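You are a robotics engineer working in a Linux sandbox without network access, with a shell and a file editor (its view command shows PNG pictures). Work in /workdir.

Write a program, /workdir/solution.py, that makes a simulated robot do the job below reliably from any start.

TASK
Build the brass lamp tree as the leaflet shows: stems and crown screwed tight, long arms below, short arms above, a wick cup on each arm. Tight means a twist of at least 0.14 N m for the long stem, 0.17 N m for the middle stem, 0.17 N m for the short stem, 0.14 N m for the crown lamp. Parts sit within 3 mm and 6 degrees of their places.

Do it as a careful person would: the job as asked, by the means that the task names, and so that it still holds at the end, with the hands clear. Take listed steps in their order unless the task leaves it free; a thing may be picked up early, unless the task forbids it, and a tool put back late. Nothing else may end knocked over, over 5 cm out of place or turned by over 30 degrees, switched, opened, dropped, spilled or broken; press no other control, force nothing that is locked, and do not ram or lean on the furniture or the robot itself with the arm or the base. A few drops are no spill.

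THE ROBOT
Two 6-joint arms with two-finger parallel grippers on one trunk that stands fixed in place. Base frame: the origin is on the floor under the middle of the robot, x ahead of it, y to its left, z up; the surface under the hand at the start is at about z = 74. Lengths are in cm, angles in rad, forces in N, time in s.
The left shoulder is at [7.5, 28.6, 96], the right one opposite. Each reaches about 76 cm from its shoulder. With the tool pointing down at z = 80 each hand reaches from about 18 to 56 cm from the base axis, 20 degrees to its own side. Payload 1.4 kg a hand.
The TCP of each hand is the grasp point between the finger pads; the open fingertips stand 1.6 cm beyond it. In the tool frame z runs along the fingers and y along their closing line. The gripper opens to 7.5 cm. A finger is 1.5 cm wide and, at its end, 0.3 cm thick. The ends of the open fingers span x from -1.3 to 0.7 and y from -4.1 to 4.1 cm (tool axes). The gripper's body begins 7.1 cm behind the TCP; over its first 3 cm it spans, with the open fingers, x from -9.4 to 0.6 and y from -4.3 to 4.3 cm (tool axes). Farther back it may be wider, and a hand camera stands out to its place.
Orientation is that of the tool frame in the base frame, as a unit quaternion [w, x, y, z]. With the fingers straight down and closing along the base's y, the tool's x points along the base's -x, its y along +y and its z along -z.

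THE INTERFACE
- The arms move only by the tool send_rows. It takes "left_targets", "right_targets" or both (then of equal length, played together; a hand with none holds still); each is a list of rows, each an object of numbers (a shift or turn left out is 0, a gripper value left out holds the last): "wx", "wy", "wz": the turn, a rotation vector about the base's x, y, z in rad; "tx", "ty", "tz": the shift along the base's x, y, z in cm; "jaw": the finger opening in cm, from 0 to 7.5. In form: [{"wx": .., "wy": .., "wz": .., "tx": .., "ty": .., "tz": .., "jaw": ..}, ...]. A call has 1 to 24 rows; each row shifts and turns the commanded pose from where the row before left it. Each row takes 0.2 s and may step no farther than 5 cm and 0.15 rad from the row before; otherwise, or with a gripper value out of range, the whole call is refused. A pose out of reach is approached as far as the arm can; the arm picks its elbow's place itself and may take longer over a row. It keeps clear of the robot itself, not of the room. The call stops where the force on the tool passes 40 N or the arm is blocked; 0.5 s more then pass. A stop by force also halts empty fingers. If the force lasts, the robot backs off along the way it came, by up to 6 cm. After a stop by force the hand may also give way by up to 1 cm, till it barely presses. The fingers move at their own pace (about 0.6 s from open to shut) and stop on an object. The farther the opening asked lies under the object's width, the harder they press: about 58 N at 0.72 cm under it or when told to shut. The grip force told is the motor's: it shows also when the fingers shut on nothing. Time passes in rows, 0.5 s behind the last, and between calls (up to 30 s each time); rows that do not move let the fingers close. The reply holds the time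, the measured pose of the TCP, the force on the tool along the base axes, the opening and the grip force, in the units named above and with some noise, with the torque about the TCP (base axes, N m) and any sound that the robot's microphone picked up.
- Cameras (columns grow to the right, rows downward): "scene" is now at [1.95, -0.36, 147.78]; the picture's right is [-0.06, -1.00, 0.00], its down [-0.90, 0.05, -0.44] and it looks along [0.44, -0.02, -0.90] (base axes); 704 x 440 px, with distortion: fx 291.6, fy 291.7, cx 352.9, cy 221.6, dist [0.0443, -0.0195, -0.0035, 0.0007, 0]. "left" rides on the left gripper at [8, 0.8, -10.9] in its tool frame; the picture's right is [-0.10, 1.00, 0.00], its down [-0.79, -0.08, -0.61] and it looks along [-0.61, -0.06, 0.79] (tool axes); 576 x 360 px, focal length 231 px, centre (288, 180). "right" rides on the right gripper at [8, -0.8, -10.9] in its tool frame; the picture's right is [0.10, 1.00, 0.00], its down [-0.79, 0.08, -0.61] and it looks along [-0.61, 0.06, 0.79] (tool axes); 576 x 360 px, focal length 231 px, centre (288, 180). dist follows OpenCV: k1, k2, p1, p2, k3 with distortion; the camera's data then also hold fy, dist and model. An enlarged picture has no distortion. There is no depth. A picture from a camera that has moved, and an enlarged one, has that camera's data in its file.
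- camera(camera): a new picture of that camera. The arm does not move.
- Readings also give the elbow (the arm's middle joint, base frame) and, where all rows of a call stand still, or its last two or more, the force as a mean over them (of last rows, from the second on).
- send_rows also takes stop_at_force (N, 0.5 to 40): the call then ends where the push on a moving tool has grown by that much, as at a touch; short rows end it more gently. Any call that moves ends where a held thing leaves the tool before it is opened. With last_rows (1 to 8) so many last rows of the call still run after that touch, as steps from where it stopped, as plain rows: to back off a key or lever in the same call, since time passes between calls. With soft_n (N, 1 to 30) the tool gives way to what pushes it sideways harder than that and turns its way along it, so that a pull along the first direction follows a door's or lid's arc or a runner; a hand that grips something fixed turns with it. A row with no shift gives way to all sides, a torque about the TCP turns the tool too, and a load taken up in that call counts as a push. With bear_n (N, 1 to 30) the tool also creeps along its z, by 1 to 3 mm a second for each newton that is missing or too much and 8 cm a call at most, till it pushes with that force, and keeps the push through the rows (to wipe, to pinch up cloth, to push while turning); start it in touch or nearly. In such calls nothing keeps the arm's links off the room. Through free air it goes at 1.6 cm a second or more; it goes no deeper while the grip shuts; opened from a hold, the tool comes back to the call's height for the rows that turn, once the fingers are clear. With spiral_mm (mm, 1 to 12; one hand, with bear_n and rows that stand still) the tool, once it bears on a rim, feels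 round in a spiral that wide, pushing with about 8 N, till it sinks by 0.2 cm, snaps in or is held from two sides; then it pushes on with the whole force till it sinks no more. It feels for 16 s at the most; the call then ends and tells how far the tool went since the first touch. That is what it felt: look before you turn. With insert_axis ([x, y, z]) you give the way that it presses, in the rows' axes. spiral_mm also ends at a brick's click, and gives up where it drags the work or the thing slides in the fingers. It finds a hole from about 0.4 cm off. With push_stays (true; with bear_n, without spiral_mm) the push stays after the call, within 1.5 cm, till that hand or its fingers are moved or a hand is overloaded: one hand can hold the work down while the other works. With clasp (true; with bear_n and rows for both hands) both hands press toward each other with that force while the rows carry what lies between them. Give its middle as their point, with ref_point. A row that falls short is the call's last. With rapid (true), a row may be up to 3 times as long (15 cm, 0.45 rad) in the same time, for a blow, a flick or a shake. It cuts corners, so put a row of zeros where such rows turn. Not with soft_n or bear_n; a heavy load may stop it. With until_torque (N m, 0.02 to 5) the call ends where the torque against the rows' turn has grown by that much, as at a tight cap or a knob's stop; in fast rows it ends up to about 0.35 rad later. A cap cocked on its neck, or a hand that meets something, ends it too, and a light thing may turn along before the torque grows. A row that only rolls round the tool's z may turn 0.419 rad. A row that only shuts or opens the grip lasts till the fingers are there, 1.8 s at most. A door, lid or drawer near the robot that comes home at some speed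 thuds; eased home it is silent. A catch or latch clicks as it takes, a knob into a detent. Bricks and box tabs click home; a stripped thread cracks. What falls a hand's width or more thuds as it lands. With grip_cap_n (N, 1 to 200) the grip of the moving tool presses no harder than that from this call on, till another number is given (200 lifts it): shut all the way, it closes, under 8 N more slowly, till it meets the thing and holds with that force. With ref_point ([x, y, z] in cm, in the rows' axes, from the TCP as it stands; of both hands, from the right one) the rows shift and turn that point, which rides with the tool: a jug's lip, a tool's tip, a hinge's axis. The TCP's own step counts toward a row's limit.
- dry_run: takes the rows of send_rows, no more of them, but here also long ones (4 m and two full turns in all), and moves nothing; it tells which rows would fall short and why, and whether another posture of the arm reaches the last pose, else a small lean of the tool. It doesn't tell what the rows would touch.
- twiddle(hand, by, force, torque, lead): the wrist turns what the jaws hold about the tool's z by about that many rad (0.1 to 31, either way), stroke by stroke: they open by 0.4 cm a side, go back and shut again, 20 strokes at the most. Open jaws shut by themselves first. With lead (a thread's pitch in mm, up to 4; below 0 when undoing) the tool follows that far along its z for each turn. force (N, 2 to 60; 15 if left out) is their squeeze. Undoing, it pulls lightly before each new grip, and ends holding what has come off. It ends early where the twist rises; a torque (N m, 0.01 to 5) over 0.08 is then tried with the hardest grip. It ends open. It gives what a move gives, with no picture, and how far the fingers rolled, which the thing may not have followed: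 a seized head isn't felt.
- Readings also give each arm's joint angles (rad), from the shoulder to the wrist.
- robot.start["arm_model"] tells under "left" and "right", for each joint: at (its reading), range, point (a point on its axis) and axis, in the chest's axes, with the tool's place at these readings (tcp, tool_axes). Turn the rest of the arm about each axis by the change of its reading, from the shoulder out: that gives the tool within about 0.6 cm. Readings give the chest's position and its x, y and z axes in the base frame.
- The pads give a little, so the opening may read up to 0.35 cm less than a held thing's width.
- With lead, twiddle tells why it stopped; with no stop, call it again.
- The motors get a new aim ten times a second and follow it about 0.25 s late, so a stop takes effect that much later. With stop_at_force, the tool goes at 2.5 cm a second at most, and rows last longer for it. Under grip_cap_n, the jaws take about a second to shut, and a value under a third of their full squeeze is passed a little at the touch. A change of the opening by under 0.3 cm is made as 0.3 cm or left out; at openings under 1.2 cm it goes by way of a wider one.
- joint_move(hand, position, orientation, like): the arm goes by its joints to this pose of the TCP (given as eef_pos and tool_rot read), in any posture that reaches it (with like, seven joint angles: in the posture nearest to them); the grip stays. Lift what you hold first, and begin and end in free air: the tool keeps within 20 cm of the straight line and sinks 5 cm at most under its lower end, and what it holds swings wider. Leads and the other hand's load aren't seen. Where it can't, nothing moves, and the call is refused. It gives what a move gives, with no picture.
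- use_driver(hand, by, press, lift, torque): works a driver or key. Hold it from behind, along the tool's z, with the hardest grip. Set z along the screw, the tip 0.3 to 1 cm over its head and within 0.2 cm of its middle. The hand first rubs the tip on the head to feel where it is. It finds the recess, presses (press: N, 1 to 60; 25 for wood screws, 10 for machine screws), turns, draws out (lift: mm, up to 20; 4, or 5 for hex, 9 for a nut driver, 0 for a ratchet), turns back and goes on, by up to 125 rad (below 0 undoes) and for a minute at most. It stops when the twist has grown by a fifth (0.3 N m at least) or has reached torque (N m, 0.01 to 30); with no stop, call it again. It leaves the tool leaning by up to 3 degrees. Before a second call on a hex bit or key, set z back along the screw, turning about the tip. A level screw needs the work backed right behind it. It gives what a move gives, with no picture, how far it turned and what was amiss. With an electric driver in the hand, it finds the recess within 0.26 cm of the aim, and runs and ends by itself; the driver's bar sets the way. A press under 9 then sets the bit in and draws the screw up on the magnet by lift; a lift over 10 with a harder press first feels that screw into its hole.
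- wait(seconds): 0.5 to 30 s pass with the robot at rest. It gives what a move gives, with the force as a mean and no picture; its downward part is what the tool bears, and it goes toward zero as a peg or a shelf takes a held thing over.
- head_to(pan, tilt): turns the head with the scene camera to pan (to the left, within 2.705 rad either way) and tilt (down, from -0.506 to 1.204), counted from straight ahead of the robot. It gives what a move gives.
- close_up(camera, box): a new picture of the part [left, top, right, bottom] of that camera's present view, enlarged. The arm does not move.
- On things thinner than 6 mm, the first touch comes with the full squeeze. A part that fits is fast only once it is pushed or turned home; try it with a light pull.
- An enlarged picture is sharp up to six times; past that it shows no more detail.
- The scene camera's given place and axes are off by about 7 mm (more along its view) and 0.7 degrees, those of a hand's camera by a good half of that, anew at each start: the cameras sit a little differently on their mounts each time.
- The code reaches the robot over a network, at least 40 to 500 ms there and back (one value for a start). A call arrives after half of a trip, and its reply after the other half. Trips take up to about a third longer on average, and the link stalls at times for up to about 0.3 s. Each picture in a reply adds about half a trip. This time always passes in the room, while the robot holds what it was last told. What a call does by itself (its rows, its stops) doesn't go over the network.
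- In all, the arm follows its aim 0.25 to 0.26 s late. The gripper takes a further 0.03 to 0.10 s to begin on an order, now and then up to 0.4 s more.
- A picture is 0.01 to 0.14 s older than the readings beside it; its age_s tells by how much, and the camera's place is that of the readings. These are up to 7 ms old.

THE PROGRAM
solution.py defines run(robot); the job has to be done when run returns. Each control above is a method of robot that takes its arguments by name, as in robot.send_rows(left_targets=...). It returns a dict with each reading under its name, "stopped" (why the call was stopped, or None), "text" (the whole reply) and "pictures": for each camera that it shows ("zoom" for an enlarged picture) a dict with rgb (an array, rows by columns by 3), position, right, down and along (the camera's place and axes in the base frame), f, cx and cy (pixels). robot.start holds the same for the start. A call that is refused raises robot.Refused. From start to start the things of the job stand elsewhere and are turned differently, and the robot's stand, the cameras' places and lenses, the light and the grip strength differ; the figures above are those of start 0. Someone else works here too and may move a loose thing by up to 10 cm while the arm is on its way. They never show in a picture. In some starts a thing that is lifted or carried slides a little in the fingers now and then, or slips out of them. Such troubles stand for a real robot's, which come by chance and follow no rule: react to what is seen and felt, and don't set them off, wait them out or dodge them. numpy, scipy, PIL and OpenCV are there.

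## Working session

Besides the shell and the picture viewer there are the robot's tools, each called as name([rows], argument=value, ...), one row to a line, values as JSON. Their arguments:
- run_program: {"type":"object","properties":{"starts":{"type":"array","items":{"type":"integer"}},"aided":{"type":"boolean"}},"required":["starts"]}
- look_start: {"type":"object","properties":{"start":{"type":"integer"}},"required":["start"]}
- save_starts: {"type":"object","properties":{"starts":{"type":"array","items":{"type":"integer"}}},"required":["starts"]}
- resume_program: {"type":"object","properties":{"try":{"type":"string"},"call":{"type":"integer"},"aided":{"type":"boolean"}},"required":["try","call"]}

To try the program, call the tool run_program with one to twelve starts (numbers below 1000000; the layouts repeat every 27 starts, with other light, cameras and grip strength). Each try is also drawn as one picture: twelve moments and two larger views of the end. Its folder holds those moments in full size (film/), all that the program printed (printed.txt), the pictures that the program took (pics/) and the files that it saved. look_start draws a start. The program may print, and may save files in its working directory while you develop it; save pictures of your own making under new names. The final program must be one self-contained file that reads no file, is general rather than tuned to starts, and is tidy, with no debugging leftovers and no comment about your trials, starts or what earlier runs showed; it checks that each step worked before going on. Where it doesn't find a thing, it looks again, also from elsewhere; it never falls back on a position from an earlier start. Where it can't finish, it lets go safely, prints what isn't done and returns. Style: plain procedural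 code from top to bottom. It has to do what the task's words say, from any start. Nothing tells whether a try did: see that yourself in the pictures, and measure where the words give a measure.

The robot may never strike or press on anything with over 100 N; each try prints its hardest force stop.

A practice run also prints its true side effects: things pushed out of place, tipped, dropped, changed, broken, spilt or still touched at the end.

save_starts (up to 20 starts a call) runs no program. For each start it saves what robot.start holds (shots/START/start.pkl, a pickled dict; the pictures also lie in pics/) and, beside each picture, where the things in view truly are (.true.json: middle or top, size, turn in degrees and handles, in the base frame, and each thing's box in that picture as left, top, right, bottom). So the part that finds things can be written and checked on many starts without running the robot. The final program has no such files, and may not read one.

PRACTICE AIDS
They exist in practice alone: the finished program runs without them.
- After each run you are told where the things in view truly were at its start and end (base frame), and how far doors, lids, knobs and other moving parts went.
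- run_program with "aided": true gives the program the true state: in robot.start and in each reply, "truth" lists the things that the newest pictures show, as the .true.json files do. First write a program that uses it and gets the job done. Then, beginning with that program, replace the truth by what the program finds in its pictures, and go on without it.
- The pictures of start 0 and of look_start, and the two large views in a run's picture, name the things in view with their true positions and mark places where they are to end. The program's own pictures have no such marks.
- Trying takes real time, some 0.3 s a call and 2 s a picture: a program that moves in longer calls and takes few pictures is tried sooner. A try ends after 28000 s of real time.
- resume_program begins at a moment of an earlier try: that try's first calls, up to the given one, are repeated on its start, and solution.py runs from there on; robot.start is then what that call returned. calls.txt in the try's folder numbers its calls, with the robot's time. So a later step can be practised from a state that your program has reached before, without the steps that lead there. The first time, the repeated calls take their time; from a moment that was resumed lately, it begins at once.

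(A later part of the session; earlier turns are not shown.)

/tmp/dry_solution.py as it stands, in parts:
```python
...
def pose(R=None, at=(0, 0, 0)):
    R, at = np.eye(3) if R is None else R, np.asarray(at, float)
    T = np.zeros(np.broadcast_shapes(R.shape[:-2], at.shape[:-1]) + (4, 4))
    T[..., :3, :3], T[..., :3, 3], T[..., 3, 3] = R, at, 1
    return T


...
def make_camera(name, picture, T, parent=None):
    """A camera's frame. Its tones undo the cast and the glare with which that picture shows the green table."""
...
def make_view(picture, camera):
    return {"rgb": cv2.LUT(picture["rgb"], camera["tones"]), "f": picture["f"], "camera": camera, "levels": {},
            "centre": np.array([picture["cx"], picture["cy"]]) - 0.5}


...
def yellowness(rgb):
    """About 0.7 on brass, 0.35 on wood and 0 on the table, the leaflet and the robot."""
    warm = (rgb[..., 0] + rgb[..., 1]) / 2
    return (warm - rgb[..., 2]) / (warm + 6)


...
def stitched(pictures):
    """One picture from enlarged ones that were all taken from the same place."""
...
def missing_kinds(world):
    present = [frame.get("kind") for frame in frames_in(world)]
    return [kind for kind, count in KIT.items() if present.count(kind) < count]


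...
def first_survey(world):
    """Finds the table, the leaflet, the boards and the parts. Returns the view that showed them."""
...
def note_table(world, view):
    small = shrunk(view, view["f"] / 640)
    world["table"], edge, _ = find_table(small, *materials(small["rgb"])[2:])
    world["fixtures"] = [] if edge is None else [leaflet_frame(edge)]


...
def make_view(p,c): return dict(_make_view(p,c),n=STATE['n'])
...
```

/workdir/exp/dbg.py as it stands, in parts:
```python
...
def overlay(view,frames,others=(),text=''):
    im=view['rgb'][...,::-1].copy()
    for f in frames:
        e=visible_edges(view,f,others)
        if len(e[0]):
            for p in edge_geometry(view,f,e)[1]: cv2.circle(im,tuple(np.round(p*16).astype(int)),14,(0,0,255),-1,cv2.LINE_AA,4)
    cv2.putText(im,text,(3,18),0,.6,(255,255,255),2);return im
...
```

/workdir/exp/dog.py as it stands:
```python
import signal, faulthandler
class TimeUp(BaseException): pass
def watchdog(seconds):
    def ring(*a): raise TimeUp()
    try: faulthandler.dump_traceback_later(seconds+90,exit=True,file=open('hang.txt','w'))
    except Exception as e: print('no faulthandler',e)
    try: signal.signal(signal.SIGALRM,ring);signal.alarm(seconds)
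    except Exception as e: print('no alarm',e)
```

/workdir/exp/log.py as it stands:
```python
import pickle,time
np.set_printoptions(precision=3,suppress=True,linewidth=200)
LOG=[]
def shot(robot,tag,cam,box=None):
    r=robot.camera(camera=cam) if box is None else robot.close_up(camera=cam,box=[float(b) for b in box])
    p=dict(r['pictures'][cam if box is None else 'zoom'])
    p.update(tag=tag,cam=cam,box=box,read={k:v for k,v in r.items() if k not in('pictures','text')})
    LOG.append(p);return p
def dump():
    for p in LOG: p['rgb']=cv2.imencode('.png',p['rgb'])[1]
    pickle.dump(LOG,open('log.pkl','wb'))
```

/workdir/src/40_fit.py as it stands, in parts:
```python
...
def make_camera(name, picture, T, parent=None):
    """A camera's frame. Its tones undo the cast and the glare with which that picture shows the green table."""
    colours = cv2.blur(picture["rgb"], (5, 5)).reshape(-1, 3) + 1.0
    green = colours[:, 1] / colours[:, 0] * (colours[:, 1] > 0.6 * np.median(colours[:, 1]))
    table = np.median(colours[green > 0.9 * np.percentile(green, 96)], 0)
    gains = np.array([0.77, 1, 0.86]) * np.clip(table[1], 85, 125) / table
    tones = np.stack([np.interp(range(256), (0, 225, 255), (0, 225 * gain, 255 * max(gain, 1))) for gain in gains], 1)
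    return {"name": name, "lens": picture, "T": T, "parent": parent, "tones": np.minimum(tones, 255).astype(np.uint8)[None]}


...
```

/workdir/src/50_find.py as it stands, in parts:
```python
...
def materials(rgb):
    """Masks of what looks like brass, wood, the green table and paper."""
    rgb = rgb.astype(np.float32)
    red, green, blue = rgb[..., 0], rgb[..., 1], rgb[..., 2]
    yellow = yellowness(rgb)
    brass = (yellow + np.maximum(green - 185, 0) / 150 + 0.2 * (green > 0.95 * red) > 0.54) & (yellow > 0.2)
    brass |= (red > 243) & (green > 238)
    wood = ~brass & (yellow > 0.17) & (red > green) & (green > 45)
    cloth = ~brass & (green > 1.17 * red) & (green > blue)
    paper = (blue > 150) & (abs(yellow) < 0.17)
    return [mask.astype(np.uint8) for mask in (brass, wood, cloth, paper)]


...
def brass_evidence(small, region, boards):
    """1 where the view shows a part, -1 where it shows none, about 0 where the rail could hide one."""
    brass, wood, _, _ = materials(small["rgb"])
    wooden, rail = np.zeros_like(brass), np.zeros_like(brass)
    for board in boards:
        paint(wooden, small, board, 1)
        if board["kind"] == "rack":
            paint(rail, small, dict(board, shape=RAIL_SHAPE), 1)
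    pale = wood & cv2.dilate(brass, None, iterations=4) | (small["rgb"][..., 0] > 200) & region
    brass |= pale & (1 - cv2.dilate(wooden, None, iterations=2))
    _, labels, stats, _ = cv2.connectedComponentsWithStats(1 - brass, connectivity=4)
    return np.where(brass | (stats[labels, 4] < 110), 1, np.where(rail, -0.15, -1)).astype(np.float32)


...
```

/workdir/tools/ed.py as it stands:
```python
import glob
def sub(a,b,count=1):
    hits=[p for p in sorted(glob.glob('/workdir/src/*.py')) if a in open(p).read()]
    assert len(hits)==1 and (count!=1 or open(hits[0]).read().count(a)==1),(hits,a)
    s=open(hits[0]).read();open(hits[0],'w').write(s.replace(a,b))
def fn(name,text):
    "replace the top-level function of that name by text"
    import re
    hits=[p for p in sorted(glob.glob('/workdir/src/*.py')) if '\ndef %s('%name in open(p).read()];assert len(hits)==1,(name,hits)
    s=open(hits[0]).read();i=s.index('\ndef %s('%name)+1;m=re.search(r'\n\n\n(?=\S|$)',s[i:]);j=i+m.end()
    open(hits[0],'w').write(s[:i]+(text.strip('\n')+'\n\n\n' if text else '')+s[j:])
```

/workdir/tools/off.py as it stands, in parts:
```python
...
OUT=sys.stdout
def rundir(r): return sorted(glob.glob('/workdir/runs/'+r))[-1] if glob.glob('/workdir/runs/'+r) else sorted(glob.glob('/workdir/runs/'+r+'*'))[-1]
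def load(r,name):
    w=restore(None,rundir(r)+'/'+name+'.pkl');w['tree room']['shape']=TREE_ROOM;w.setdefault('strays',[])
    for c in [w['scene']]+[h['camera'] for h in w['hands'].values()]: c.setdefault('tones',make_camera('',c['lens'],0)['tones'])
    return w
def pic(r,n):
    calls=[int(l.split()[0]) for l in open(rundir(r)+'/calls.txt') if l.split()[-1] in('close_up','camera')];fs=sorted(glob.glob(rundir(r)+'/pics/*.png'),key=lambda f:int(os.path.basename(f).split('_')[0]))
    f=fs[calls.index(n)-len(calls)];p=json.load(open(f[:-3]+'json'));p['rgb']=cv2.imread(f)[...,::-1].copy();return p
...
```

run_program(starts=[2015,2034,32,77,2006,1044], aided=true)

```text
start 2015: the program ran to its end; ended at 255 s after 181 calls; force stops 0; side effects: none; picture: runs/036_start2015/film.png
truly, at the start (base frame, cm): lamp foot middle [60.5, 9.5, 76.4], turned 94.0 degrees; four-slot hub middle [36.6, 19.0, 74.9], turned 162.0 degrees; long lamp arm middle [36.9, 3.7, 75.4], turned 115.0 degrees; wick cup middle [44.0, 11.0, 75.4], turned 151.0 degrees; long lamp arm middle [52.1, -5.9, 75.4], turned 44.0 degrees; wick cup middle [41.8, -16.8, 75.4], turned -159.0 degrees; long lamp arm middle [41.0, -38.8, 75.4], turned -79.0 degrees; wick cup middle [32.8, -6.8, 75.4], turned 94.0 degrees; long lamp arm middle [67.1, -4.4, 75.4], turned 109.0 degrees; wick cup middle [68.7, -21.0, 75.4], turned 15.0 degrees; three-slot hub middle [49.5, 28.2, 74.9], turned 75.0 degrees; short lamp arm middle [58.5, -41.7, 75.2], turned 67.0 degrees; wick cup middle [38.3, -24.1, 75.4], turned -113.0 degrees; short lamp arm middle [50.0, -40.6, 75.2], turned 12.0 degrees; wick cup middle [33.0, -34.8, 75.4], turned -123.0 degrees; short lamp arm middle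 [41.3, -6.5, 75.2], turned 172.0 degrees
truly, at the end (base frame, cm): lamp foot middle [60.5, 9.5, 76.4], turned 94.0 degrees; four-slot hub middle [36.6, 19.0, 74.9], turned 162.0 degrees; long lamp arm middle [36.9, 3.7, 75.4], turned 115.0 degrees; wick cup middle [44.0, 11.0, 75.4], turned 151.0 degrees; long lamp arm middle [52.1, -5.9, 75.4], turned 44.0 degrees; wick cup middle [41.8, -16.8, 75.4], turned -159.0 degrees; long lamp arm middle [41.0, -38.8, 75.4], turned -79.0 degrees; wick cup middle [36.9, -9.7, 75.4], turned -117.0 degrees; long lamp arm middle [67.1, -4.4, 75.4], turned 109.0 degrees; wick cup middle [68.7, -21.0, 75.4], turned 15.0 degrees; three-slot hub middle [49.5, 28.2, 74.9], turned 75.0 degrees; short lamp arm middle [58.5, -41.7, 75.2], turned 67.0 degrees; wick cup middle [38.3, -24.1, 75.4], turned -113.0 degrees; short lamp arm middle [50.0, -40.6, 75.2], turned 12.0 degrees; wick cup middle [33.0, -34.8, 75.4], turned -123.0 degrees; short lamp arm middle [47.3, -14.4, 75.2], turned -47.0 degrees
Trouble: the right arm was stopped: stopped in row 7 (right hand): the held thing left the tool; the commanded pose is now the measured one
The lamp tree is built.

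start 2034: the program ran to its end; ended at 153 s after 112 calls; force stops 0; side effects: none; picture: runs/036_start2034/film.png
truly, at the start (base frame, cm): lamp foot middle [51.5, 2.8, 76.4], turned -106.0 degrees; four-slot hub middle [48.4, 20.0, 74.9], turned 60.0 degrees; long lamp arm middle [52.3, -8.3, 75.9], turned -21.0 degrees; wick cup middle [31.7, -2.8, 75.4], turned -135.0 degrees; long lamp arm middle [68.8, 12.8, 75.4], turned 170.0 degrees; wick cup middle [68.0, -23.9, 75.4], turned 135.0 degrees; long lamp arm middle [49.7, -28.8, 74.5], turned -83.0 degrees; wick cup middle [69.0, 4.5, 75.4], turned -74.0 degrees; long lamp arm middle [41.1, -25.8, 75.4], turned -49.0 degrees; wick cup middle [41.6, -11.2, 75.4], turned -90.0 degrees; three-slot hub middle [31.8, 5.6, 74.9], turned 172.0 degrees; short lamp arm middle [69.8, -15.2, 75.2], turned 176.0 degrees; wick cup middle [33.3, -26.1, 75.4], turned 50.0 degrees; short lamp arm middle [69.4, -30.6, 75.2], turned -166.0 degrees; wick cup middle [45.9, -38.2, 75.4], turned -95.0 degrees; short lamp arm middle [54.8, -42.0, 75.2], turned 56.0 degrees
truly, at the end (base frame, cm): lamp foot middle [51.5, 2.8, 76.4], turned -106.0 degrees; four-slot hub middle [48.4, 20.0, 74.9], turned 60.0 degrees; long lamp arm middle [52.3, -8.3, 75.9], turned -21.0 degrees; wick cup middle [37.1, -4.9, 75.4], turned -100.0 degrees; long lamp arm middle [68.8, 12.8, 75.4], turned 170.0 degrees; wick cup middle [68.0, -23.9, 75.4], turned 135.0 degrees; long lamp arm middle [49.7, -28.8, 74.5], turned -83.0 degrees; wick cup middle [69.0, 4.5, 75.4], turned -74.0 degrees; long lamp arm middle [41.1, -25.8, 75.4], turned -49.0 degrees; wick cup middle [41.6, -11.2, 75.4], turned -90.0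 degrees; three-slot hub middle [31.8, 5.6, 74.9], turned 172.0 degrees; short lamp arm middle [69.8, -15.2, 75.2], turned 176.0 degrees; wick cup middle [33.3, -26.1, 75.4], turned 50.0 degrees; short lamp arm middle [69.4, -30.6, 75.2], turned -166.0 degrees; wick cup middle [45.9, -38.2, 75.4], turned -95.0 degrees; short lamp arm middle [42.6, -20.8, 75.2], turned 132.0 degrees
The lamp tree is built.

start 32: the program ran to its end; ended at 161 s after 97 calls; force stops 0; side effects: none; picture: runs/036_start32/film.png
truly, at the start (base frame, cm): lamp foot middle [47.7, -0.8, 76.4], turned -84.0 degrees; four-slot hub middle [35.6, 12.7, 74.9], turned -29.0 degrees; long lamp arm middle [41.9, -23.7, 75.4], turned -157.0 degrees; wick cup middle [29.8, -24.7, 75.4], turned 164.0 degrees; long lamp arm middle [50.0, -23.7, 76.2], turned 116.0 degrees; wick cup middle [34.6, -10.1, 75.4], turned -26.0 degrees; long lamp arm middle [45.9, -14.8, 75.4], turned 90.0 degrees; wick cup middle [53.7, -50.0, 75.4], turned 50.0 degrees; long lamp arm middle [56.6, -44.5, 74.5], turned -20.0 degrees; wick cup middle [36.8, -33.7, 75.4], turned -99.0 degrees; three-slot hub middle [67.9, 36.6, 74.9], turned -148.0 degrees; short lamp arm middle [62.7, -13.4, 75.2], turned 111.0 degrees; wick cup middle [28.5, -36.5, 75.4], turned -23.0 degrees; short lamp arm middle [35.5, -47.2, 75.2], turned 21.0 degrees; wick cup middle [62.1, -24.7, 75.4], turned -150.0 degrees; short lamp arm middle [44.8, -40.6, 75.2], turned 91.0 degrees
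truly, at the end (base frame, cm): lamp foot middle [47.7, -0.8, 76.4], turned -84.0 degrees; four-slot hub middle [35.6, 12.7, 74.9], turned -29.0 degrees; long lamp arm middle [41.9, -23.7, 75.4], turned -157.0 degrees; wick cup middle [29.8, -24.7, 75.4], turned 164.0 degrees; long lamp arm middle [50.0, -23.7, 76.2], turned 116.0 degrees; wick cup middle [34.6, -10.1, 75.4], turned -26.0 degrees; long lamp arm middle [45.9, -14.8, 75.4], turned 90.0 degrees; wick cup middle [53.7, -50.0, 75.4], turned 50.0 degrees; long lamp arm middle [56.6, -44.5, 74.5], turned -20.0 degrees; wick cup middle [36.8, -33.7, 75.4], turned -99.0 degrees; three-slot hub middle [67.9, 36.6, 74.9], turned -148.0 degrees; short lamp arm middle [62.7, -13.4, 75.2], turned 111.0 degrees; wick cup middle [43.8, -32.2, 75.4], turned -29.0 degrees; short lamp arm middle [37.7, -48.1, 75.2], turned 69.0 degrees; wick cup middle [62.1, -24.7, 75.4], turned -150.0 degrees; short lamp arm middle [44.8, -40.6, 75.2], turned 91.0 degrees
The lamp tree is built.

start 77: the program ran to its end; ended at 179 s after 119 calls; force stops 0; side effects: none; picture: runs/036_start77/film.png
truly, at the start (base frame, cm): lamp foot middle [53.4, -9.6, 76.4], turned -96.0 degrees; four-slot hub middle [53.3, 5.8, 74.9], turned -79.0 degrees; long lamp arm middle [38.3, -0.9, 75.4], turned -136.0 degrees; wick cup middle [70.5, -24.6, 75.4], turned 172.0 degrees; long lamp arm middle [48.3, -44.2, 75.4], turned -26.0 degrees; wick cup middle [34.4, -17.4, 75.4], turned -44.0 degrees; long lamp arm middle [31.4, -38.1, 75.4], turned -137.0 degrees; wick cup middle [75.2, -41.3, 75.4], turned 57.0 degrees; long lamp arm middle [38.5, -48.2, 75.4], turned -52.0 degrees; wick cup middle [43.2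, -21.0, 75.4], turned 145.0 degrees; three-slot hub middle [68.6, 9.0, 74.9], turned 164.0 degrees; short lamp arm middle [48.9, -36.2, 74.5], turned -8.0 degrees; wick cup middle [46.2, 7.8, 75.4], turned -172.0 degrees; short lamp arm middle [55.3, -54.4, 75.2], turned 58.0 degrees; wick cup middle [30.1, -6.0, 75.4], turned -37.0 degrees; short lamp arm middle [67.4, -34.3, 75.2], turned 131.0 degrees
truly, at the end (base frame, cm): lamp foot middle [53.4, -9.6, 76.4], turned -96.0 degrees; four-slot hub middle [53.3, 5.8, 74.9], turned -79.0 degrees; long lamp arm middle [38.3, -0.9, 75.4], turned -136.0 degrees; wick cup middle [70.5, -24.6, 75.4], turned 172.0 degrees; long lamp arm middle [48.3, -44.2, 75.4], turned -26.0 degrees; wick cup middle [34.4, -17.4, 75.4], turned -44.0 degrees; long lamp arm middle [31.4, -38.1, 75.4], turned -137.0 degrees; wick cup middle [75.2, -41.3, 75.4], turned 57.0 degrees; long lamp arm middle [38.5, -48.2, 75.4], turned -52.0 degrees; wick cup middle [43.2, -21.0, 75.4], turned 145.0 degrees; three-slot hub middle [68.6, 9.0, 74.9], turned 164.0 degrees; short lamp arm middle [40.1, 7.0, 75.2], turned -116.0 degrees; wick cup middle [46.2, 7.8, 75.4], turned -172.0 degrees; short lamp arm middle [55.3, -54.4, 75.2], turned 58.0 degrees; wick cup middle [36.2, -53.5, 75.4], turned -123.0 degrees; short lamp arm middle [67.4, -34.3, 75.2], turned 131.0 degrees
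The lamp tree is built.

start 2006: the program ran to its end; ended at 168 s after 104 calls; force stops 0; side effects: none; picture: runs/036_start2006/film.png
truly, at the start (base frame, cm): lamp foot middle [53.2, -5.2, 76.4], turned 2.0 degrees; four-slot hub middle [33.7, -9.1, 74.9], turned -34.0 degrees; long lamp arm middle [68.4, -25.7, 75.4], turned -82.0 degrees; wick cup middle [43.1, -16.2, 75.4], turned 129.0 degrees; long lamp arm middle [65.6, -47.1, 75.4], turned 42.0 degrees; wick cup middle [64.0, -11.9, 75.4], turned -32.0 degrees; long lamp arm middle [31.8, -17.6, 75.4], turned -129.0 degrees; wick cup middle [32.3, -41.3, 75.4], turned 8.0 degrees; long lamp arm middle [65.2, -1.9, 75.4], turned -89.0 degrees; wick cup middle [61.8, -56.3, 75.4], turned 41.0 degrees; three-slot hub middle [37.1, 13.2, 74.9], turned 52.0 degrees; short lamp arm middle [49.3, -38.1, 75.2], turned -176.0 degrees; wick cup middle [36.0, -28.1, 75.4], turned -104.0 degrees; short lamp arm middle [53.8, -20.2, 75.1], turned 29.0 degrees; wick cup middle [39.5, -47.2, 75.4], turned 2.0 degrees; short lamp arm middle [47.3, -26.2, 75.2], turned 99.0 degrees
truly, at the end (base frame, cm): lamp foot middle [53.2, -5.2, 76.4], turned 2.0 degrees; four-slot hub middle [33.7, -9.1, 74.9], turned -34.0 degrees; long lamp arm middle [68.4, -25.7, 75.4], turned -82.0 degrees; wick cup middle [43.1, -16.2, 75.4], turned 129.0 degrees; long lamp arm middle [65.6, -47.1, 75.4], turned 42.0 degrees; wick cup middle [64.0, -11.9, 75.4], turned -32.0 degrees; long lamp arm middle [31.8, -17.6, 75.4], turned -129.0 degrees; wick cup middle [44.1, -25.9, 75.4], turned 5.0 degrees; long lamp arm middle [65.2, -1.9, 75.4], turned -89.0 degrees; wick cup middle [61.8, -56.3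, 75.4], turned 41.0 degrees; three-slot hub middle [37.1, 13.2, 74.9], turned 52.0 degrees; short lamp arm middle [49.3, -38.1, 75.2], turned -176.0 degrees; wick cup middle [36.0, -28.1, 75.4], turned -104.0 degrees; short lamp arm middle [53.8, -20.2, 75.1], turned 29.0 degrees; wick cup middle [39.5, -47.2, 75.4], turned 2.0 degrees; short lamp arm middle [44.1, -32.6, 75.2], turned -129.0 degrees
The lamp tree is built.

start 1044: the program ran to its end; ended at 190 s after 133 calls; force stops 0; side effects: none; picture: runs/036_start1044/film.png
truly, at the start (base frame, cm): lamp foot middle [59.7, 9.1, 76.4], turned 46.0 degrees; four-slot hub middle [61.6, 48.2, 74.9], turned -3.0 degrees; long lamp arm middle [60.4, -40.7, 75.4], turned -105.0 degrees; wick cup middle [47.2, -5.7, 75.4], turned -121.0 degrees; long lamp arm middle [60.2, -8.1, 75.9], turned -104.0 degrees; wick cup middle [40.0, -17.7, 75.4], turned -93.0 degrees; long lamp arm middle [57.0, -21.9, 75.4], turned -87.0 degrees; wick cup middle [46.6, -18.6, 75.4], turned -106.0 degrees; long lamp arm middle [47.2, -38.3, 75.4], turned 174.0 degrees; wick cup middle [51.1, -31.7, 75.4], turned 48.0 degrees; three-slot hub middle [38.4, 12.4, 74.9], turned -157.0 degrees; short lamp arm middle [72.9, -3.9, 75.2], turned 120.0 degrees; wick cup middle [37.8, 3.1, 75.4], turned -165.0 degrees; short lamp arm middle [43.0, -30.5, 75.2], turned 63.0 degrees; wick cup middle [44.0, 2.5, 75.4], turned 180.0 degrees; wick cup middle [53.9, -45.6, 75.4], turned 95.0 degrees
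truly, at the end (base frame, cm): lamp foot middle [59.7, 9.1, 76.4], turned 46.0 degrees; four-slot hub middle [61.6, 48.2, 74.9], turned -3.0 degrees; long lamp arm middle [60.4, -40.7, 75.4], turned -105.0 degrees; wick cup middle [47.2, -5.7, 75.4], turned -121.0 degrees; long lamp arm middle [60.2, -8.1, 75.9], turned -104.0 degrees; wick cup middle [40.0, -17.7, 75.4], turned -93.0 degrees; long lamp arm middle [57.0, -21.9, 75.4], turned -87.0 degrees; wick cup middle [46.6, -18.6, 75.4], turned -106.0 degrees; long lamp arm middle [47.2, -38.3, 75.4], turned 174.0 degrees; wick cup middle [51.1, -31.7, 75.4], turned 48.0 degrees; three-slot hub middle [38.4, 12.4, 74.9], turned -157.0 degrees; short lamp arm middle [72.9, -3.9, 75.2], turned 120.0 degrees; wick cup middle [44.8, -24.1, 75.4], turned 96.0 degrees; short lamp arm middle [38.6, -8.5, 75.2], turned 77.0 degrees; wick cup middle [44.0, 2.5, 75.4], turned 180.0 degrees; short lamp arm middle [71.8, -34.5, 75.2], turned -42.0 degrees
The lamp tree is built.
```

```bash
cd /workdir; for s in 2015 2034 32 77 2006 1044; do echo == $s; grep 'MISSING\|STRAY\|SITE\|  thing\|SURVEY' runs/036_start$s/log.txt | sed 's/  */ /g; s/first.*//' | cut -c1-190 | awk '/ thing /{t=t" "$NF;next}{print}END{print t}'; done; python - <<'E'
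exec(open('/workdir/tools/off.py').read())
ims=[]
for s in (2015,2034,32,77,2006,1044):
    r='036_start%d'%s;w=load(r,os.path.basename(sorted(glob.glob(rundir(r)+'/w*.pkl'),key=os.path.getmtime)[0])[:-4]);t=w['table']
    print(s,[round(min([float(x) for x in np.arange(10,50,.2) if cv2.pointPolygonTest(t,(x,y),False)>0],default=0),1) for y in (-45,-20,0,20,45)],[b['kind'] for b in w['boards']],len(w['fixtures']),file=OUT)
    if s==2015:
        v=make_view(stitched([pic(r,n) for n in range(9,21)]),w['scene']);cv2.imwrite('/workdir/pics/m.png',cv2.resize(v['rgb'][...,::-1],None,fx=.7,fy=.7))
E
```

```text
== 2015
[56 84s] MISSING ['middle stem', 'short stem', 'three-slot hub', 'long arm', 'cup'] [0.94, 0.92, 0.92, 0.92, 0.9, 0.9, 0.89, 0.89, 0.88, 0.87, 0.87, 0.84, 0.84, 0.76, 0.71] [138 138 134]
[71 84s] SURVEY ['middle stem', 'short stem', 'three-slot hub', 'long arm', 'cup'] [('three-slot hub', array([48., 27., 75.]), np.float64(0.94)), ('cup', array([ 48., -26., 75.]), np.float64
[90 120s] STRAY [92.1 59.1 75.2] 1009
[90 120s] STRAY [77. -6.3 75.2] 217
[90 120s] STRAY [108.9 26.7 75.2] 50
[90 120s] SITE right [ 33.2 -52. ] D 36.3 crowd 1.6 cost 8.2
[90 120s] MISSING ['short stem']
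[91 120s] STRAY [92.3 59.2 75.2] 1014
[91 120s] STRAY [76.8 -6.3 75.2] 214
[91 120s] STRAY [108.9 26.7 75.2] 51
[91 120s] STRAY [75.4 10.1 75.2] 40
[123 153s] SURVEY ['short stem', 'short arm'] [('short stem', array([61., 40., 75.]), np.float64(0.89)), ('short arm', array([41., -7., 75.]), np.float64(0.87))] [[ 57. -22. 75.]
[130 171s] STRAY [90.8 58.6 75.2] 1329
[130 171s] STRAY [77.3 -6.2 75.2] 237
[130 171s] STRAY [108.9 26.7 75.2] 51
[130 171s] STRAY [75.4 10.1 75.2] 40
[130 171s] MISSING []
[131 171s] STRAY [89.4 58.1 75.2] 1323
[131 171s] STRAY [77.3 -6.3 75.2] 233
[131 171s] STRAY [108.9 26.7 75.2] 51
[144 189s] STRAY [90.6 58.5 75.2] 1331
[144 189s] STRAY [108.9 26.7 75.2] 51
[153 204s] STRAY [89.6 58.2 75.2] 1325
[153 204s] STRAY [77.5 -6.3 75.2] 223
[153 204s] STRAY [108.9 26.7 75.2] 51
[165 222s] STRAY [90.9 58.6 75.2] 1329
[165 222s] STRAY [77.1 -6.3 75.2] 234
[165 222s] STRAY [108.9 26.7 75.2] 51
 0.71 0.73 0.73 0.73 0.79 0.84 0.82 0.85 0.86 0.82 0.85 0.85
== 2034
[57 76s] MISSING [] [0.94, 0.94, 0.94, 0.93, 0.93, 0.93, 0.91, 0.88, 0.88, 0.88, 0.87, 0.87, 0.87, 0.87, 0.86, 0.85, 0.85, 0.84, 0.83, 0.8, 0.79] [173 200 215]
[57 76s] SITE right [ 34.1 -46.7] D 31.4 crowd 1.4 cost 11.4
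[57 76s] MISSING []
[58 76s] STRAY [91.1 59.3 75.2] 1332
[58 76s] STRAY [81.6 -9.2 75.2] 64
[76 100s] STRAY [90.3 59.1 75.2] 1330
[76 100s] STRAY [81.6 -9.1 75.2] 78
[85 112s] STRAY [91.3 59.4 75.2] 1337
[85 112s] STRAY [81.9 -9.1 75.2] 66
[98 131s] STRAY [90.6 59.2 75.2] 1333
[98 131s] STRAY [81.7 -9.1 75.2] 77
 0.82 0.86 0.86 0.69 0.56 0.81 0.86 0.83 0.85 0.84
== 32
[50 89s] MISSING [] [0.94, 0.93, 0.93, 0.92, 0.91, 0.91, 0.9, 0.9, 0.89, 0.89, 0.89, 0.88, 0.88, 0.87, 0.86, 0.86, 0.86, 0.85, 0.84, 0.82, 0.78] [255 200 157]
[50 89s] SITE right [ 31.6 -11.7] D 33.0 crowd 1.4 cost 5.4
[50 89s] MISSING []
[51 89s] STRAY [86.4 52.5 75.2] 1357
[51 89s] STRAY [100. 11. 75.2] 153
[51 89s] STRAY [ 73.5 -21.1 75.2] 95
[63 108s] STRAY [85.9 52.3 75.2] 1354
[63 108s] STRAY [100.1 11. 75.2] 151
[63 108s] STRAY [ 73.4 -21. 75.2] 92
[72 121s] STRAY [84.6 52.2 75.2] 1360
[72 121s] STRAY [100. 11.1 75.2] 153
[72 121s] STRAY [ 73.8 -21.2 75.2] 87
[84 139s] STRAY [84.1 51.8 75.2] 1361
[84 139s] STRAY [100.1 11. 75.2] 151
[84 139s] STRAY [ 73.4 -21. 75.2] 91
 0.80 0.77 0.92 0.91 0.77 0.87 0.87 0.84 0.85 0.86
== 77
[54 86s] MISSING ['long arm'] [0.95, 0.94, 0.94, 0.93, 0.92, 0.92, 0.9, 0.89, 0.88, 0.88, 0.88, 0.86, 0.86, 0.86, 0.86, 0.85, 0.82, 0.82, 0.8, 0.74] [226 200 183]
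[66 86s] SURVEY ['long arm'] [] [[ 83. 47. 75.]
[70 97s] STRAY [90. 50.1 75.2] 1293
[70 97s] SITE right [ 36.3 -18.1] D 32.0 crowd 2.8 cost 10.8
[70 97s] MISSING []
[71 97s] STRAY [89.6 50. 75.2] 1292
[83 116s] STRAY [90.4 50.1 75.2] 1311
[83 116s] STRAY [79.8 -7.5 75.2] 73
[93 136s] STRAY [90.7 50.2 75.2] 1311
[93 136s] STRAY [80.1 -7.5 75.2] 72
[106 156s] STRAY [89. 49.8 75.2] 1303
[106 156s] STRAY [79.9 -7.5 75.2] 63
 0.84 0.88 0.75 0.90 0.71 0.83 0.82 0.85 0.88 0.86
== 2006
[57 90s] MISSING [] [0.95, 0.94, 0.92, 0.91, 0.91, 0.91, 0.91, 0.91, 0.9, 0.89, 0.89, 0.88, 0.88, 0.88, 0.86, 0.85, 0.85, 0.85, 0.84, 0.84, 0.81] [204 200 195]
[57 90s] SITE right [ 33.7 -11.4] D 32.1 crowd 3.3 cost 10.4
[57 90s] MISSING []
[58 90s] STRAY [90.5 49.6 75.2] 1320
[58 90s] STRAY [ 79.7 -12.7 75.2] 80
[71 111s] STRAY [91.1 49.5 75.2] 1316
[71 111s] STRAY [ 79.9 -12.7 75.2] 80
[80 127s] STRAY [90.9 49.4 75.2] 1314
[80 127s] STRAY [ 79.7 -12.7 75.2] 83
[91 144s] STRAY [91.4 49.6 75.2] 1313
[91 144s] STRAY [ 80. -12.7 75.2] 77
 0.78 0.75 0.84 0.68 0.59 0.87 0.87 0.83 0.84 0.86
== 1044
[54 83s] MISSING ['short arm'] [0.95, 0.95, 0.94, 0.91, 0.91, 0.9, 0.9, 0.9, 0.9, 0.89, 0.89, 0.89, 0.88, 0.88, 0.87, 0.87, 0.87, 0.84, 0.84, 0.75] [211 200 195]
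[66 83s] SURVEY ['short arm'] [('short arm', array([73., -3., 75.]), np.float64(0.89))] []
[79 107s] STRAY [94.7 59.9 75.2] 1052
[79 107s] STRAY [82.6 -2.6 75.2] 68
[79 107s] SITE right [ 38.5 -39.9] D 34.6 crowd 3.2 cost 10.4
[79 107s] MISSING []
[80 107s] STRAY [95.1 60. 75.2] 1056
[80 107s] STRAY [83. -2.6 75.2] 74
[94 129s] STRAY [94.9 60. 75.2] 1056
[94 129s] STRAY [83. -2.7 75.2] 64
[103 141s] STRAY [94.4 59.8 75.2] 1054
[103 141s] STRAY [83.1 -2.5 75.2] 72
[118 161s] STRAY [95.1 60. 75.2] 1054
[118 161s] STRAY [82.9 -2.6 75.2] 65
 0.79 0.81 0.91 0.89 0.76 0.86 0.85 0.85 0.83 0.85
2015 [25.6, 25.6, 25.8, 25.8, 25.8] [] 1
2034 [27.0, 27.0, 26.8, 26.8, 26.8] ['rack', 'peg board'] 1
32 [21.4, 21.6, 21.8, 22.0, 22.4] ['rack', 'peg board'] 1
77 [26.8, 26.6, 26.4, 26.4, 26.4] ['rack', 'peg board'] 1
2006 [27.0, 27.0, 26.8, 26.8, 26.8] ['rack', 'peg board'] 1
1044 [31.8, 31.6, 31.6, 31.4, 31.4] ['rack', 'peg board'] 1
```

View /workdir/pics/m.png

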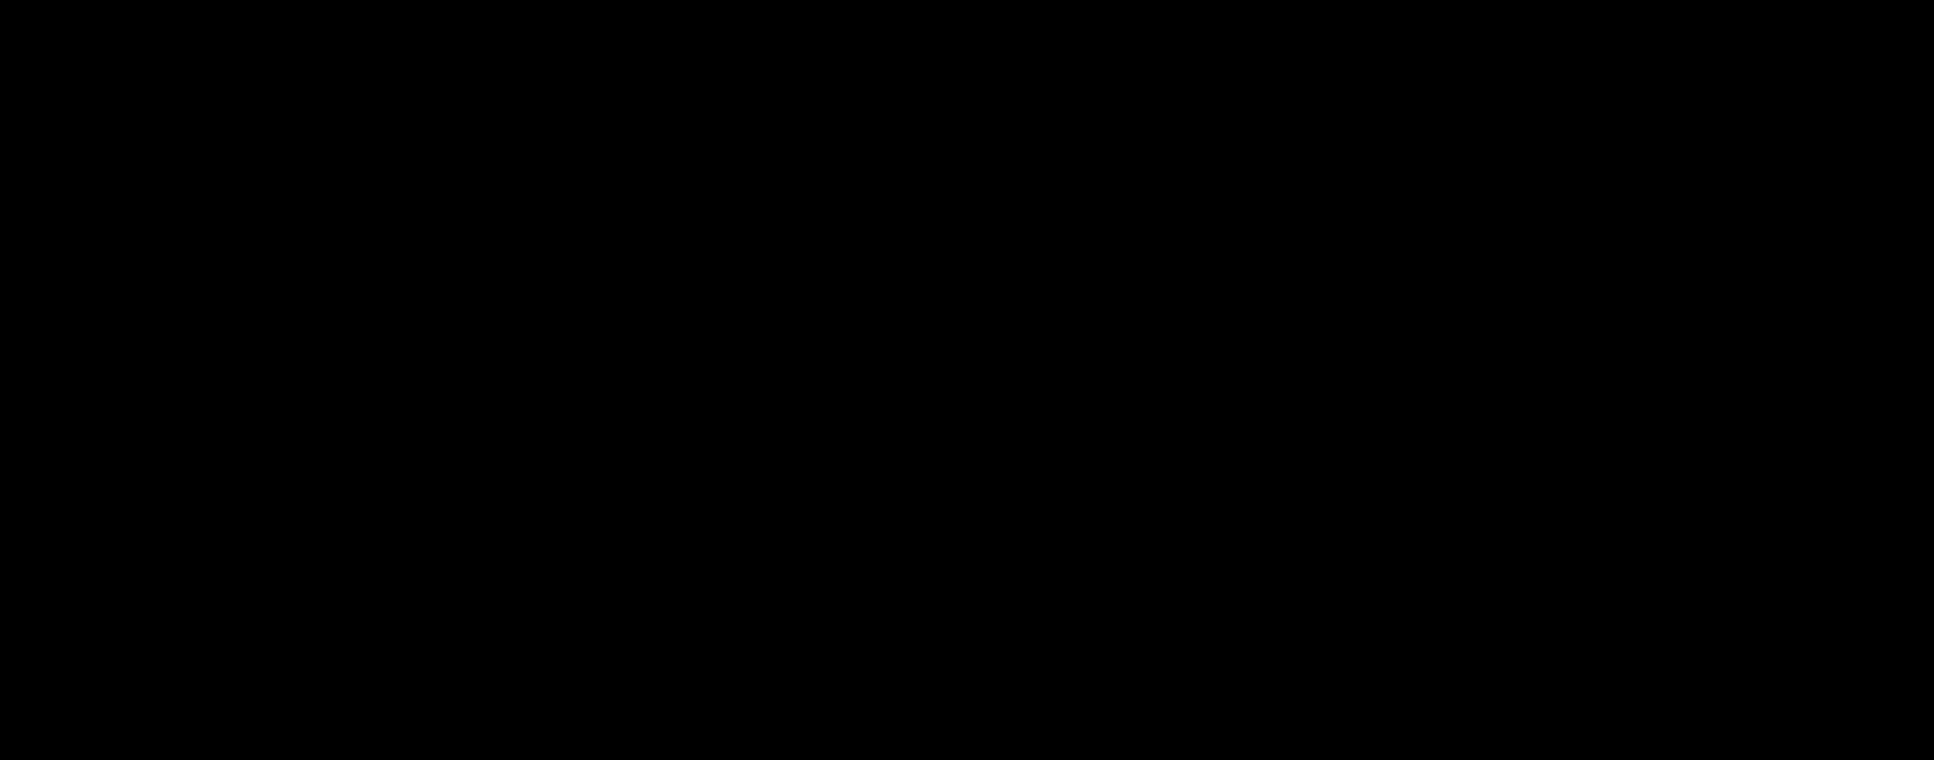

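```bash
cd /workdir && sed -n 1,29p exp/dbg.py | cut -c1-200; python -c "
import cv2,glob
f=sorted(glob.glob('runs/036_start2015/v0071*'))[0];im=cv2.imread(f);cv2.imwrite('pics/m.png',cv2.resize(im,None,fx=.65,fy=.65,interpolation=cv2.INTER_AREA))"
```

```text
import traceback,sys
SHOTS=[];STATE={'n':0,'clock':0}
class Spy:
    def __init__(s,r): s.r=r;s.start=r.start;s.Refused=r.Refused
    def __getattr__(s,n):
        def call(**k):
            out=getattr(s.r,n)(**k);STATE['n']+=1;STATE['clock']=out.get('clock',STATE['clock'])
            if out.get('stopped'): say('STOPPED',n,out['stopped'])
            t=out.get('text','')
            if 'left_eef_pos' in out: STATE['last']=out
            elif k.get('camera') in SIDE and 'last' in STATE:
                h=k['camera'];P=lambda r:pose(Rotation.from_quat(np.roll(r[h+'_tool_rot'],-1)).as_matrix(),r[h+'_eef_pos']);p=list(out['pictures'].values())[0]
                m=apply(inverse(P(STATE['last'])),np.array(p['position'])+14*np.array(p['along']));STATE.setdefault(h,[]).append(m);d=m-np.median(STATE[h],0)
                if norm(d)>.06: say('  CREEP',h,(10*d).round(1))
            for l in t.split('\n'):
                if 'sound' in l or 'heard' in l or 'out of reach' in l: say('SOUND',l)
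            return out
        return call
OUT=open("log.txt","w")
def say(*a): print('[%d %.0fs]'%(STATE['n'],STATE['clock']),*a,flush=True,file=OUT)
def overlay(view,frames,others=(),text=''):
    im=view['rgb'][...,::-1].copy()
    for f in frames:
        e=visible_edges(view,f,others)
        if len(e[0]):
            for p in edge_geometry(view,f,e)[1]: cv2.circle(im,tuple(np.round(p*16).astype(int)),14,(0,0,255),-1,cv2.LINE_AA,4)
    cv2.putText(im,text,(3,18),0,.6,(255,255,255),2);return im
def snap(view,frames=(),others=(),text=''):
    name='v%04d_%d.jpg'%(view.get('n',STATE['n']),len(SHOTS)%10);SHOTS.append(name);cv2.imwrite(name,overlay(view,frames,others,'%d %s'%(view.get('n',STATE['n']),text)))
```

View /workdir/pics/m.png

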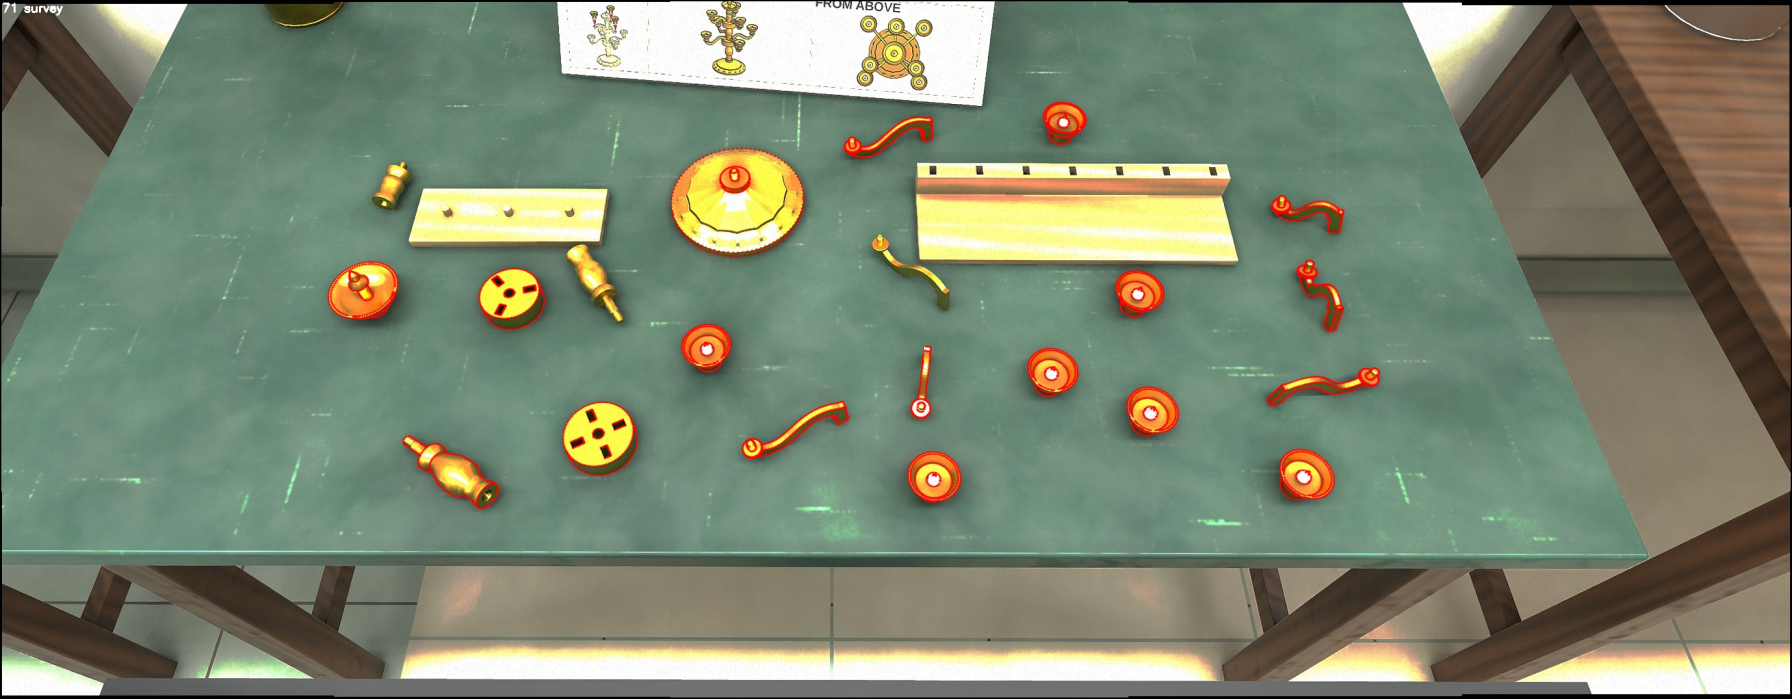

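```bash
cd /workdir && grep -n "uint8" exp/dbg.py | cut -c1-220; python - <<'E'
exec(open('/workdir/tools/ed.py').read())
sub('''    gains = np.array([0.77, 1, 0.86]) * np.clip(table[1], 85, 125) / table
    tones = np.stack([np.interp(range(256), (0, 225, 255), (0, 225 * gain, 255 * max(gain, 1))) for gain in gains], 1)
    return {"name": name, "lens": picture, "T": T, "parent": parent, "tones": np.minimum(tones, 255).astype(np.uint8)[None]}
''','''    gains = np.array([0.77, 1, 0.86]) * table[1] / table
    tones = np.stack([np.interp(range(256), (0, 230, 255), (0, 0.9 * gain, max(gain, 1))) for gain in gains], 1)
    tones = 255 * np.minimum(tones, 1) ** (np.log(np.clip(table[1], 85, 135) / 255) / np.log(table[1] / 255))
    return {"name": name, "lens": picture, "T": T, "parent": parent, "tones": tones.round().astype(np.uint8)[None]}
''')
sub('''    wood = ~brass & (yellow > 0.17) & (red > green) & (green > 45)
''','''    wood = ~brass & (yellow > 0.17) & (red > green) & (green > 45) | (red > 235) & (yellow < 0.4)
''')
sub('''    pale = wood & cv2.dilate(brass, None, iterations=4)''','''    if brass[wooden > 0].sum() > 0.35 * wooden.sum():  # in glare, only its colour tells brass from wood
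        brass &= (wooden == 0) | (yellowness(small["rgb"] + 0.0) > 0.52)
    pale = wood & cv2.dilate(brass, None, iterations=4)''')
E
cat > tools/tab5.py <<'E'
exec(open('/workdir/tools/off.py').read())
def say(*a): print(*a,file=OUT)
for r in sys.argv[1:]:
    L=[l.split() for l in open(rundir(r)+'/calls.txt')][:40];k=[int(l[0]) for l in L if l[-1]=='head_to'][0]
    lens=pic(r,k+1);ps=[];n=k+2
    while L[n-1][-1]=='close_up': ps.append(pic(r,n));n+=1
    axes = Rotation.from_matrix(np.c_[lens["right"], lens["down"], lens["along"]]).as_matrix()
    v=make_view(stitched(ps),make_camera('scene',lens,pose(axes, lens["position"])));overview=lambda w:v
    w=dict(boards=[],loose=[],tree=[],hands={});first_survey(w);note_table(w,v);t=w['table']
    say(r,[b['kind'][0] for b in w['boards']],[f['T'][:2,3].round(0) for f in w['fixtures']],missing_kinds(w),np.round([t['quality'] for t in w['loose'][-3:]],2),[round(min([float(x) for x in np.arange(10,50,.2) if cv2.pointPolygonTest(t,(x,y),False)>0],default=0),1) for y in (-45,0,45)])
cv2.imwrite('/workdir/pics/m.png',cv2.resize(overlay(v,w['boards']+w['loose']),None,fx=.6,fy=.6,interpolation=cv2.INTER_AREA)[:480])
E
timeout 300 python tools/tab5.py 036_start2015
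```

```text
81:        if isinstance(o,np.ndarray) and o.dtype==np.uint8 and o.ndim==3: return 'rgb %d %d'%o.shape[:2]
86:    def persistent_load(s,k): return None if k=='robot' else np.zeros((*map(int,k.split()[1:]),3),np.uint8) if k.startswith('rgb') else dict(SHAPES,room=TREE_ROOM)[k]
036_start2015 ['r', 'p'] [array([73.,  6.])] ['long arm'] [0.84 0.81 0.79] [25.4, 25.4, 25.4]
```

View /workdir/pics/m.png

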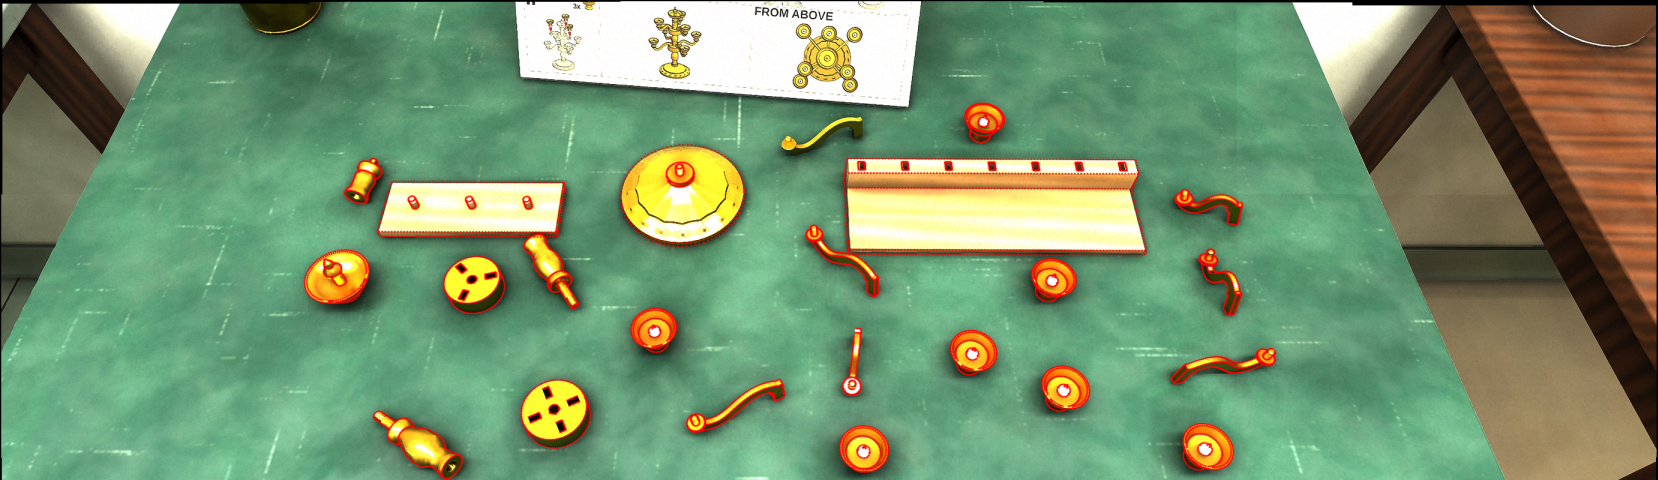

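```bash
cd /workdir && sed -i 's/and o.ndim==3: return/and o.ndim==3 and len(o)>1: return/' exp/dbg.py && sed -i 's/np.clip(table\[1\], 85, 135)/np.clip(table[1], 85, 148)/' src/40_fit.py && R=($(ls runs | grep '^03[026]')); (timeout 560 python tools/tab5.py ${R[@]:0:15} > /tmp/a0 2>&1 & timeout 560 python tools/tab5.py ${R[@]:15} > /tmp/a1 2>&1; wait); cat /tmp/a0 /tmp/a1 | sed 's/array//; s/  */ /g'
```

```text
030_start54 ['r', 'p'] [([72., 5.])] [] [0.81 0.79 0.75] [27.4, 27.0, 26.6]
030_start55 ['r', 'p'] [([75., -5.])] [] [0.82 0.8 0.77] [26.8, 27.0, 27.0]
030_start56 ['r', 'p'] [([78., 3.])] [] [0.85 0.83 0.82] [28.4, 28.2, 28.0]
030_start57 ['r', 'p'] [([67., 8.])] [] [0.82 0.8 0.73] [18.8, 18.6, 18.2]
030_start58 ['r', 'p'] [([72., 0.])] [] [0.87 0.86 0.85] [27.4, 28.0, 28.6]
030_start59 ['r', 'p'] [([68., -6.])] [] [0.85 0.85 0.77] [21.2, 21.2, 21.2]
030_start60 ['r', 'p'] [([ 73., -12.])] [] [0.85 0.84 0.78] [22.8, 23.0, 23.0]
030_start61 ['r', 'p'] [([79., -3.])] [] [0.85 0.83 0.81] [31.2, 31.4, 31.6]
030_start62 ['r', 'p'] [([77., -0.])] [] [0.83 0.82 0.81] [28.4, 28.2, 27.8]
030_start63 ['r', 'p'] [([75., 3.])] [] [0.82 0.82 0.81] [26.2, 26.0, 25.8]
030_start64 ['r', 'p'] [([ 69., -17.])] [] [0.76 0.76 0.69] [21.4, 21.8, 22.0]
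030_start65 ['r', 'p'] [([73., 2.])] [] [0.84 0.83 0.83] [23.4, 22.8, 22.4]
032_start66 ['r', 'p'] [([79., 6.])] [] [0.82 0.77 0.76] [31.8, 31.4, 31.0]
032_start67 ['r', 'p'] [([75., -1.])] [] [0.86 0.84 0.83] [26.2, 26.6, 27.0]
032_start68 ['r', 'p'] [([75., 9.])] [] [0.76 0.73 0.73] [28.0, 27.4, 27.2]
032_start69 ['r', 'p'] [([65., -6.])] [] [0.82 0.78 0.76] [16.6, 17.2, 17.8]
032_start70 ['r', 'p'] [([79., 2.])] [] [0.85 0.84 0.83] [29.2, 28.6, 28.2]
032_start71 ['r', 'p'] [([74., 7.])] [] [0.85 0.83 0.78] [26.6, 26.6, 26.6]
032_start72 ['r', 'p'] [([81., 11.])] [] [0.86 0.86 0.68] [32.2, 32.4, 32.8]
032_start73 ['r', 'p'] [([66., -1.])] [] [0.85 0.84 0.69] [22.2, 22.4, 22.8]
032_start74 ['r', 'p'] [([65., -2.])] [] [0.81 0.8 0.8 ] [18.0, 18.2, 18.4]
032_start75 ['r', 'p'] [([77., -6.])] [] [0.84 0.81 0.8 ] [28.8, 28.0, 27.4]
032_start76 ['r', 'p'] [([76., -6.])] [] [0.78 0.78 0.74] [26.0, 26.6, 27.0]
032_start77 ['r', 'p'] [([75., 5.])] ['long arm'] [0.81 0.81 0.73] [26.6, 26.6, 26.4]
036_start1044 ['r', 'p'] [([79., 10.])] ['short arm'] [0.85 0.84 0.75] [31.6, 31.6, 31.4]
036_start2006 ['r', 'p'] [([75., -0.])] [] [0.85 0.83 0.81] [27.2, 27.0, 26.8]
036_start2015 ['r', 'p'] [([73., 6.])] ['long arm'] [0.82 0.77 0.75] [25.4, 25.4, 25.4]
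036_start2034 ['r', 'p'] [([76., 5.])] [] [0.83 0.8 0.79] [27.2, 27.0, 26.8]
036_start32 ['r', 'p'] [([68., -8.])] ['short arm'] [0.84 0.82 0.78] [21.6, 22.0, 22.2]
036_start77 ['r', 'p'] [([75., 5.])] ['long arm'] [0.82 0.8 0.74] [26.6, 26.4, 26.4]
```

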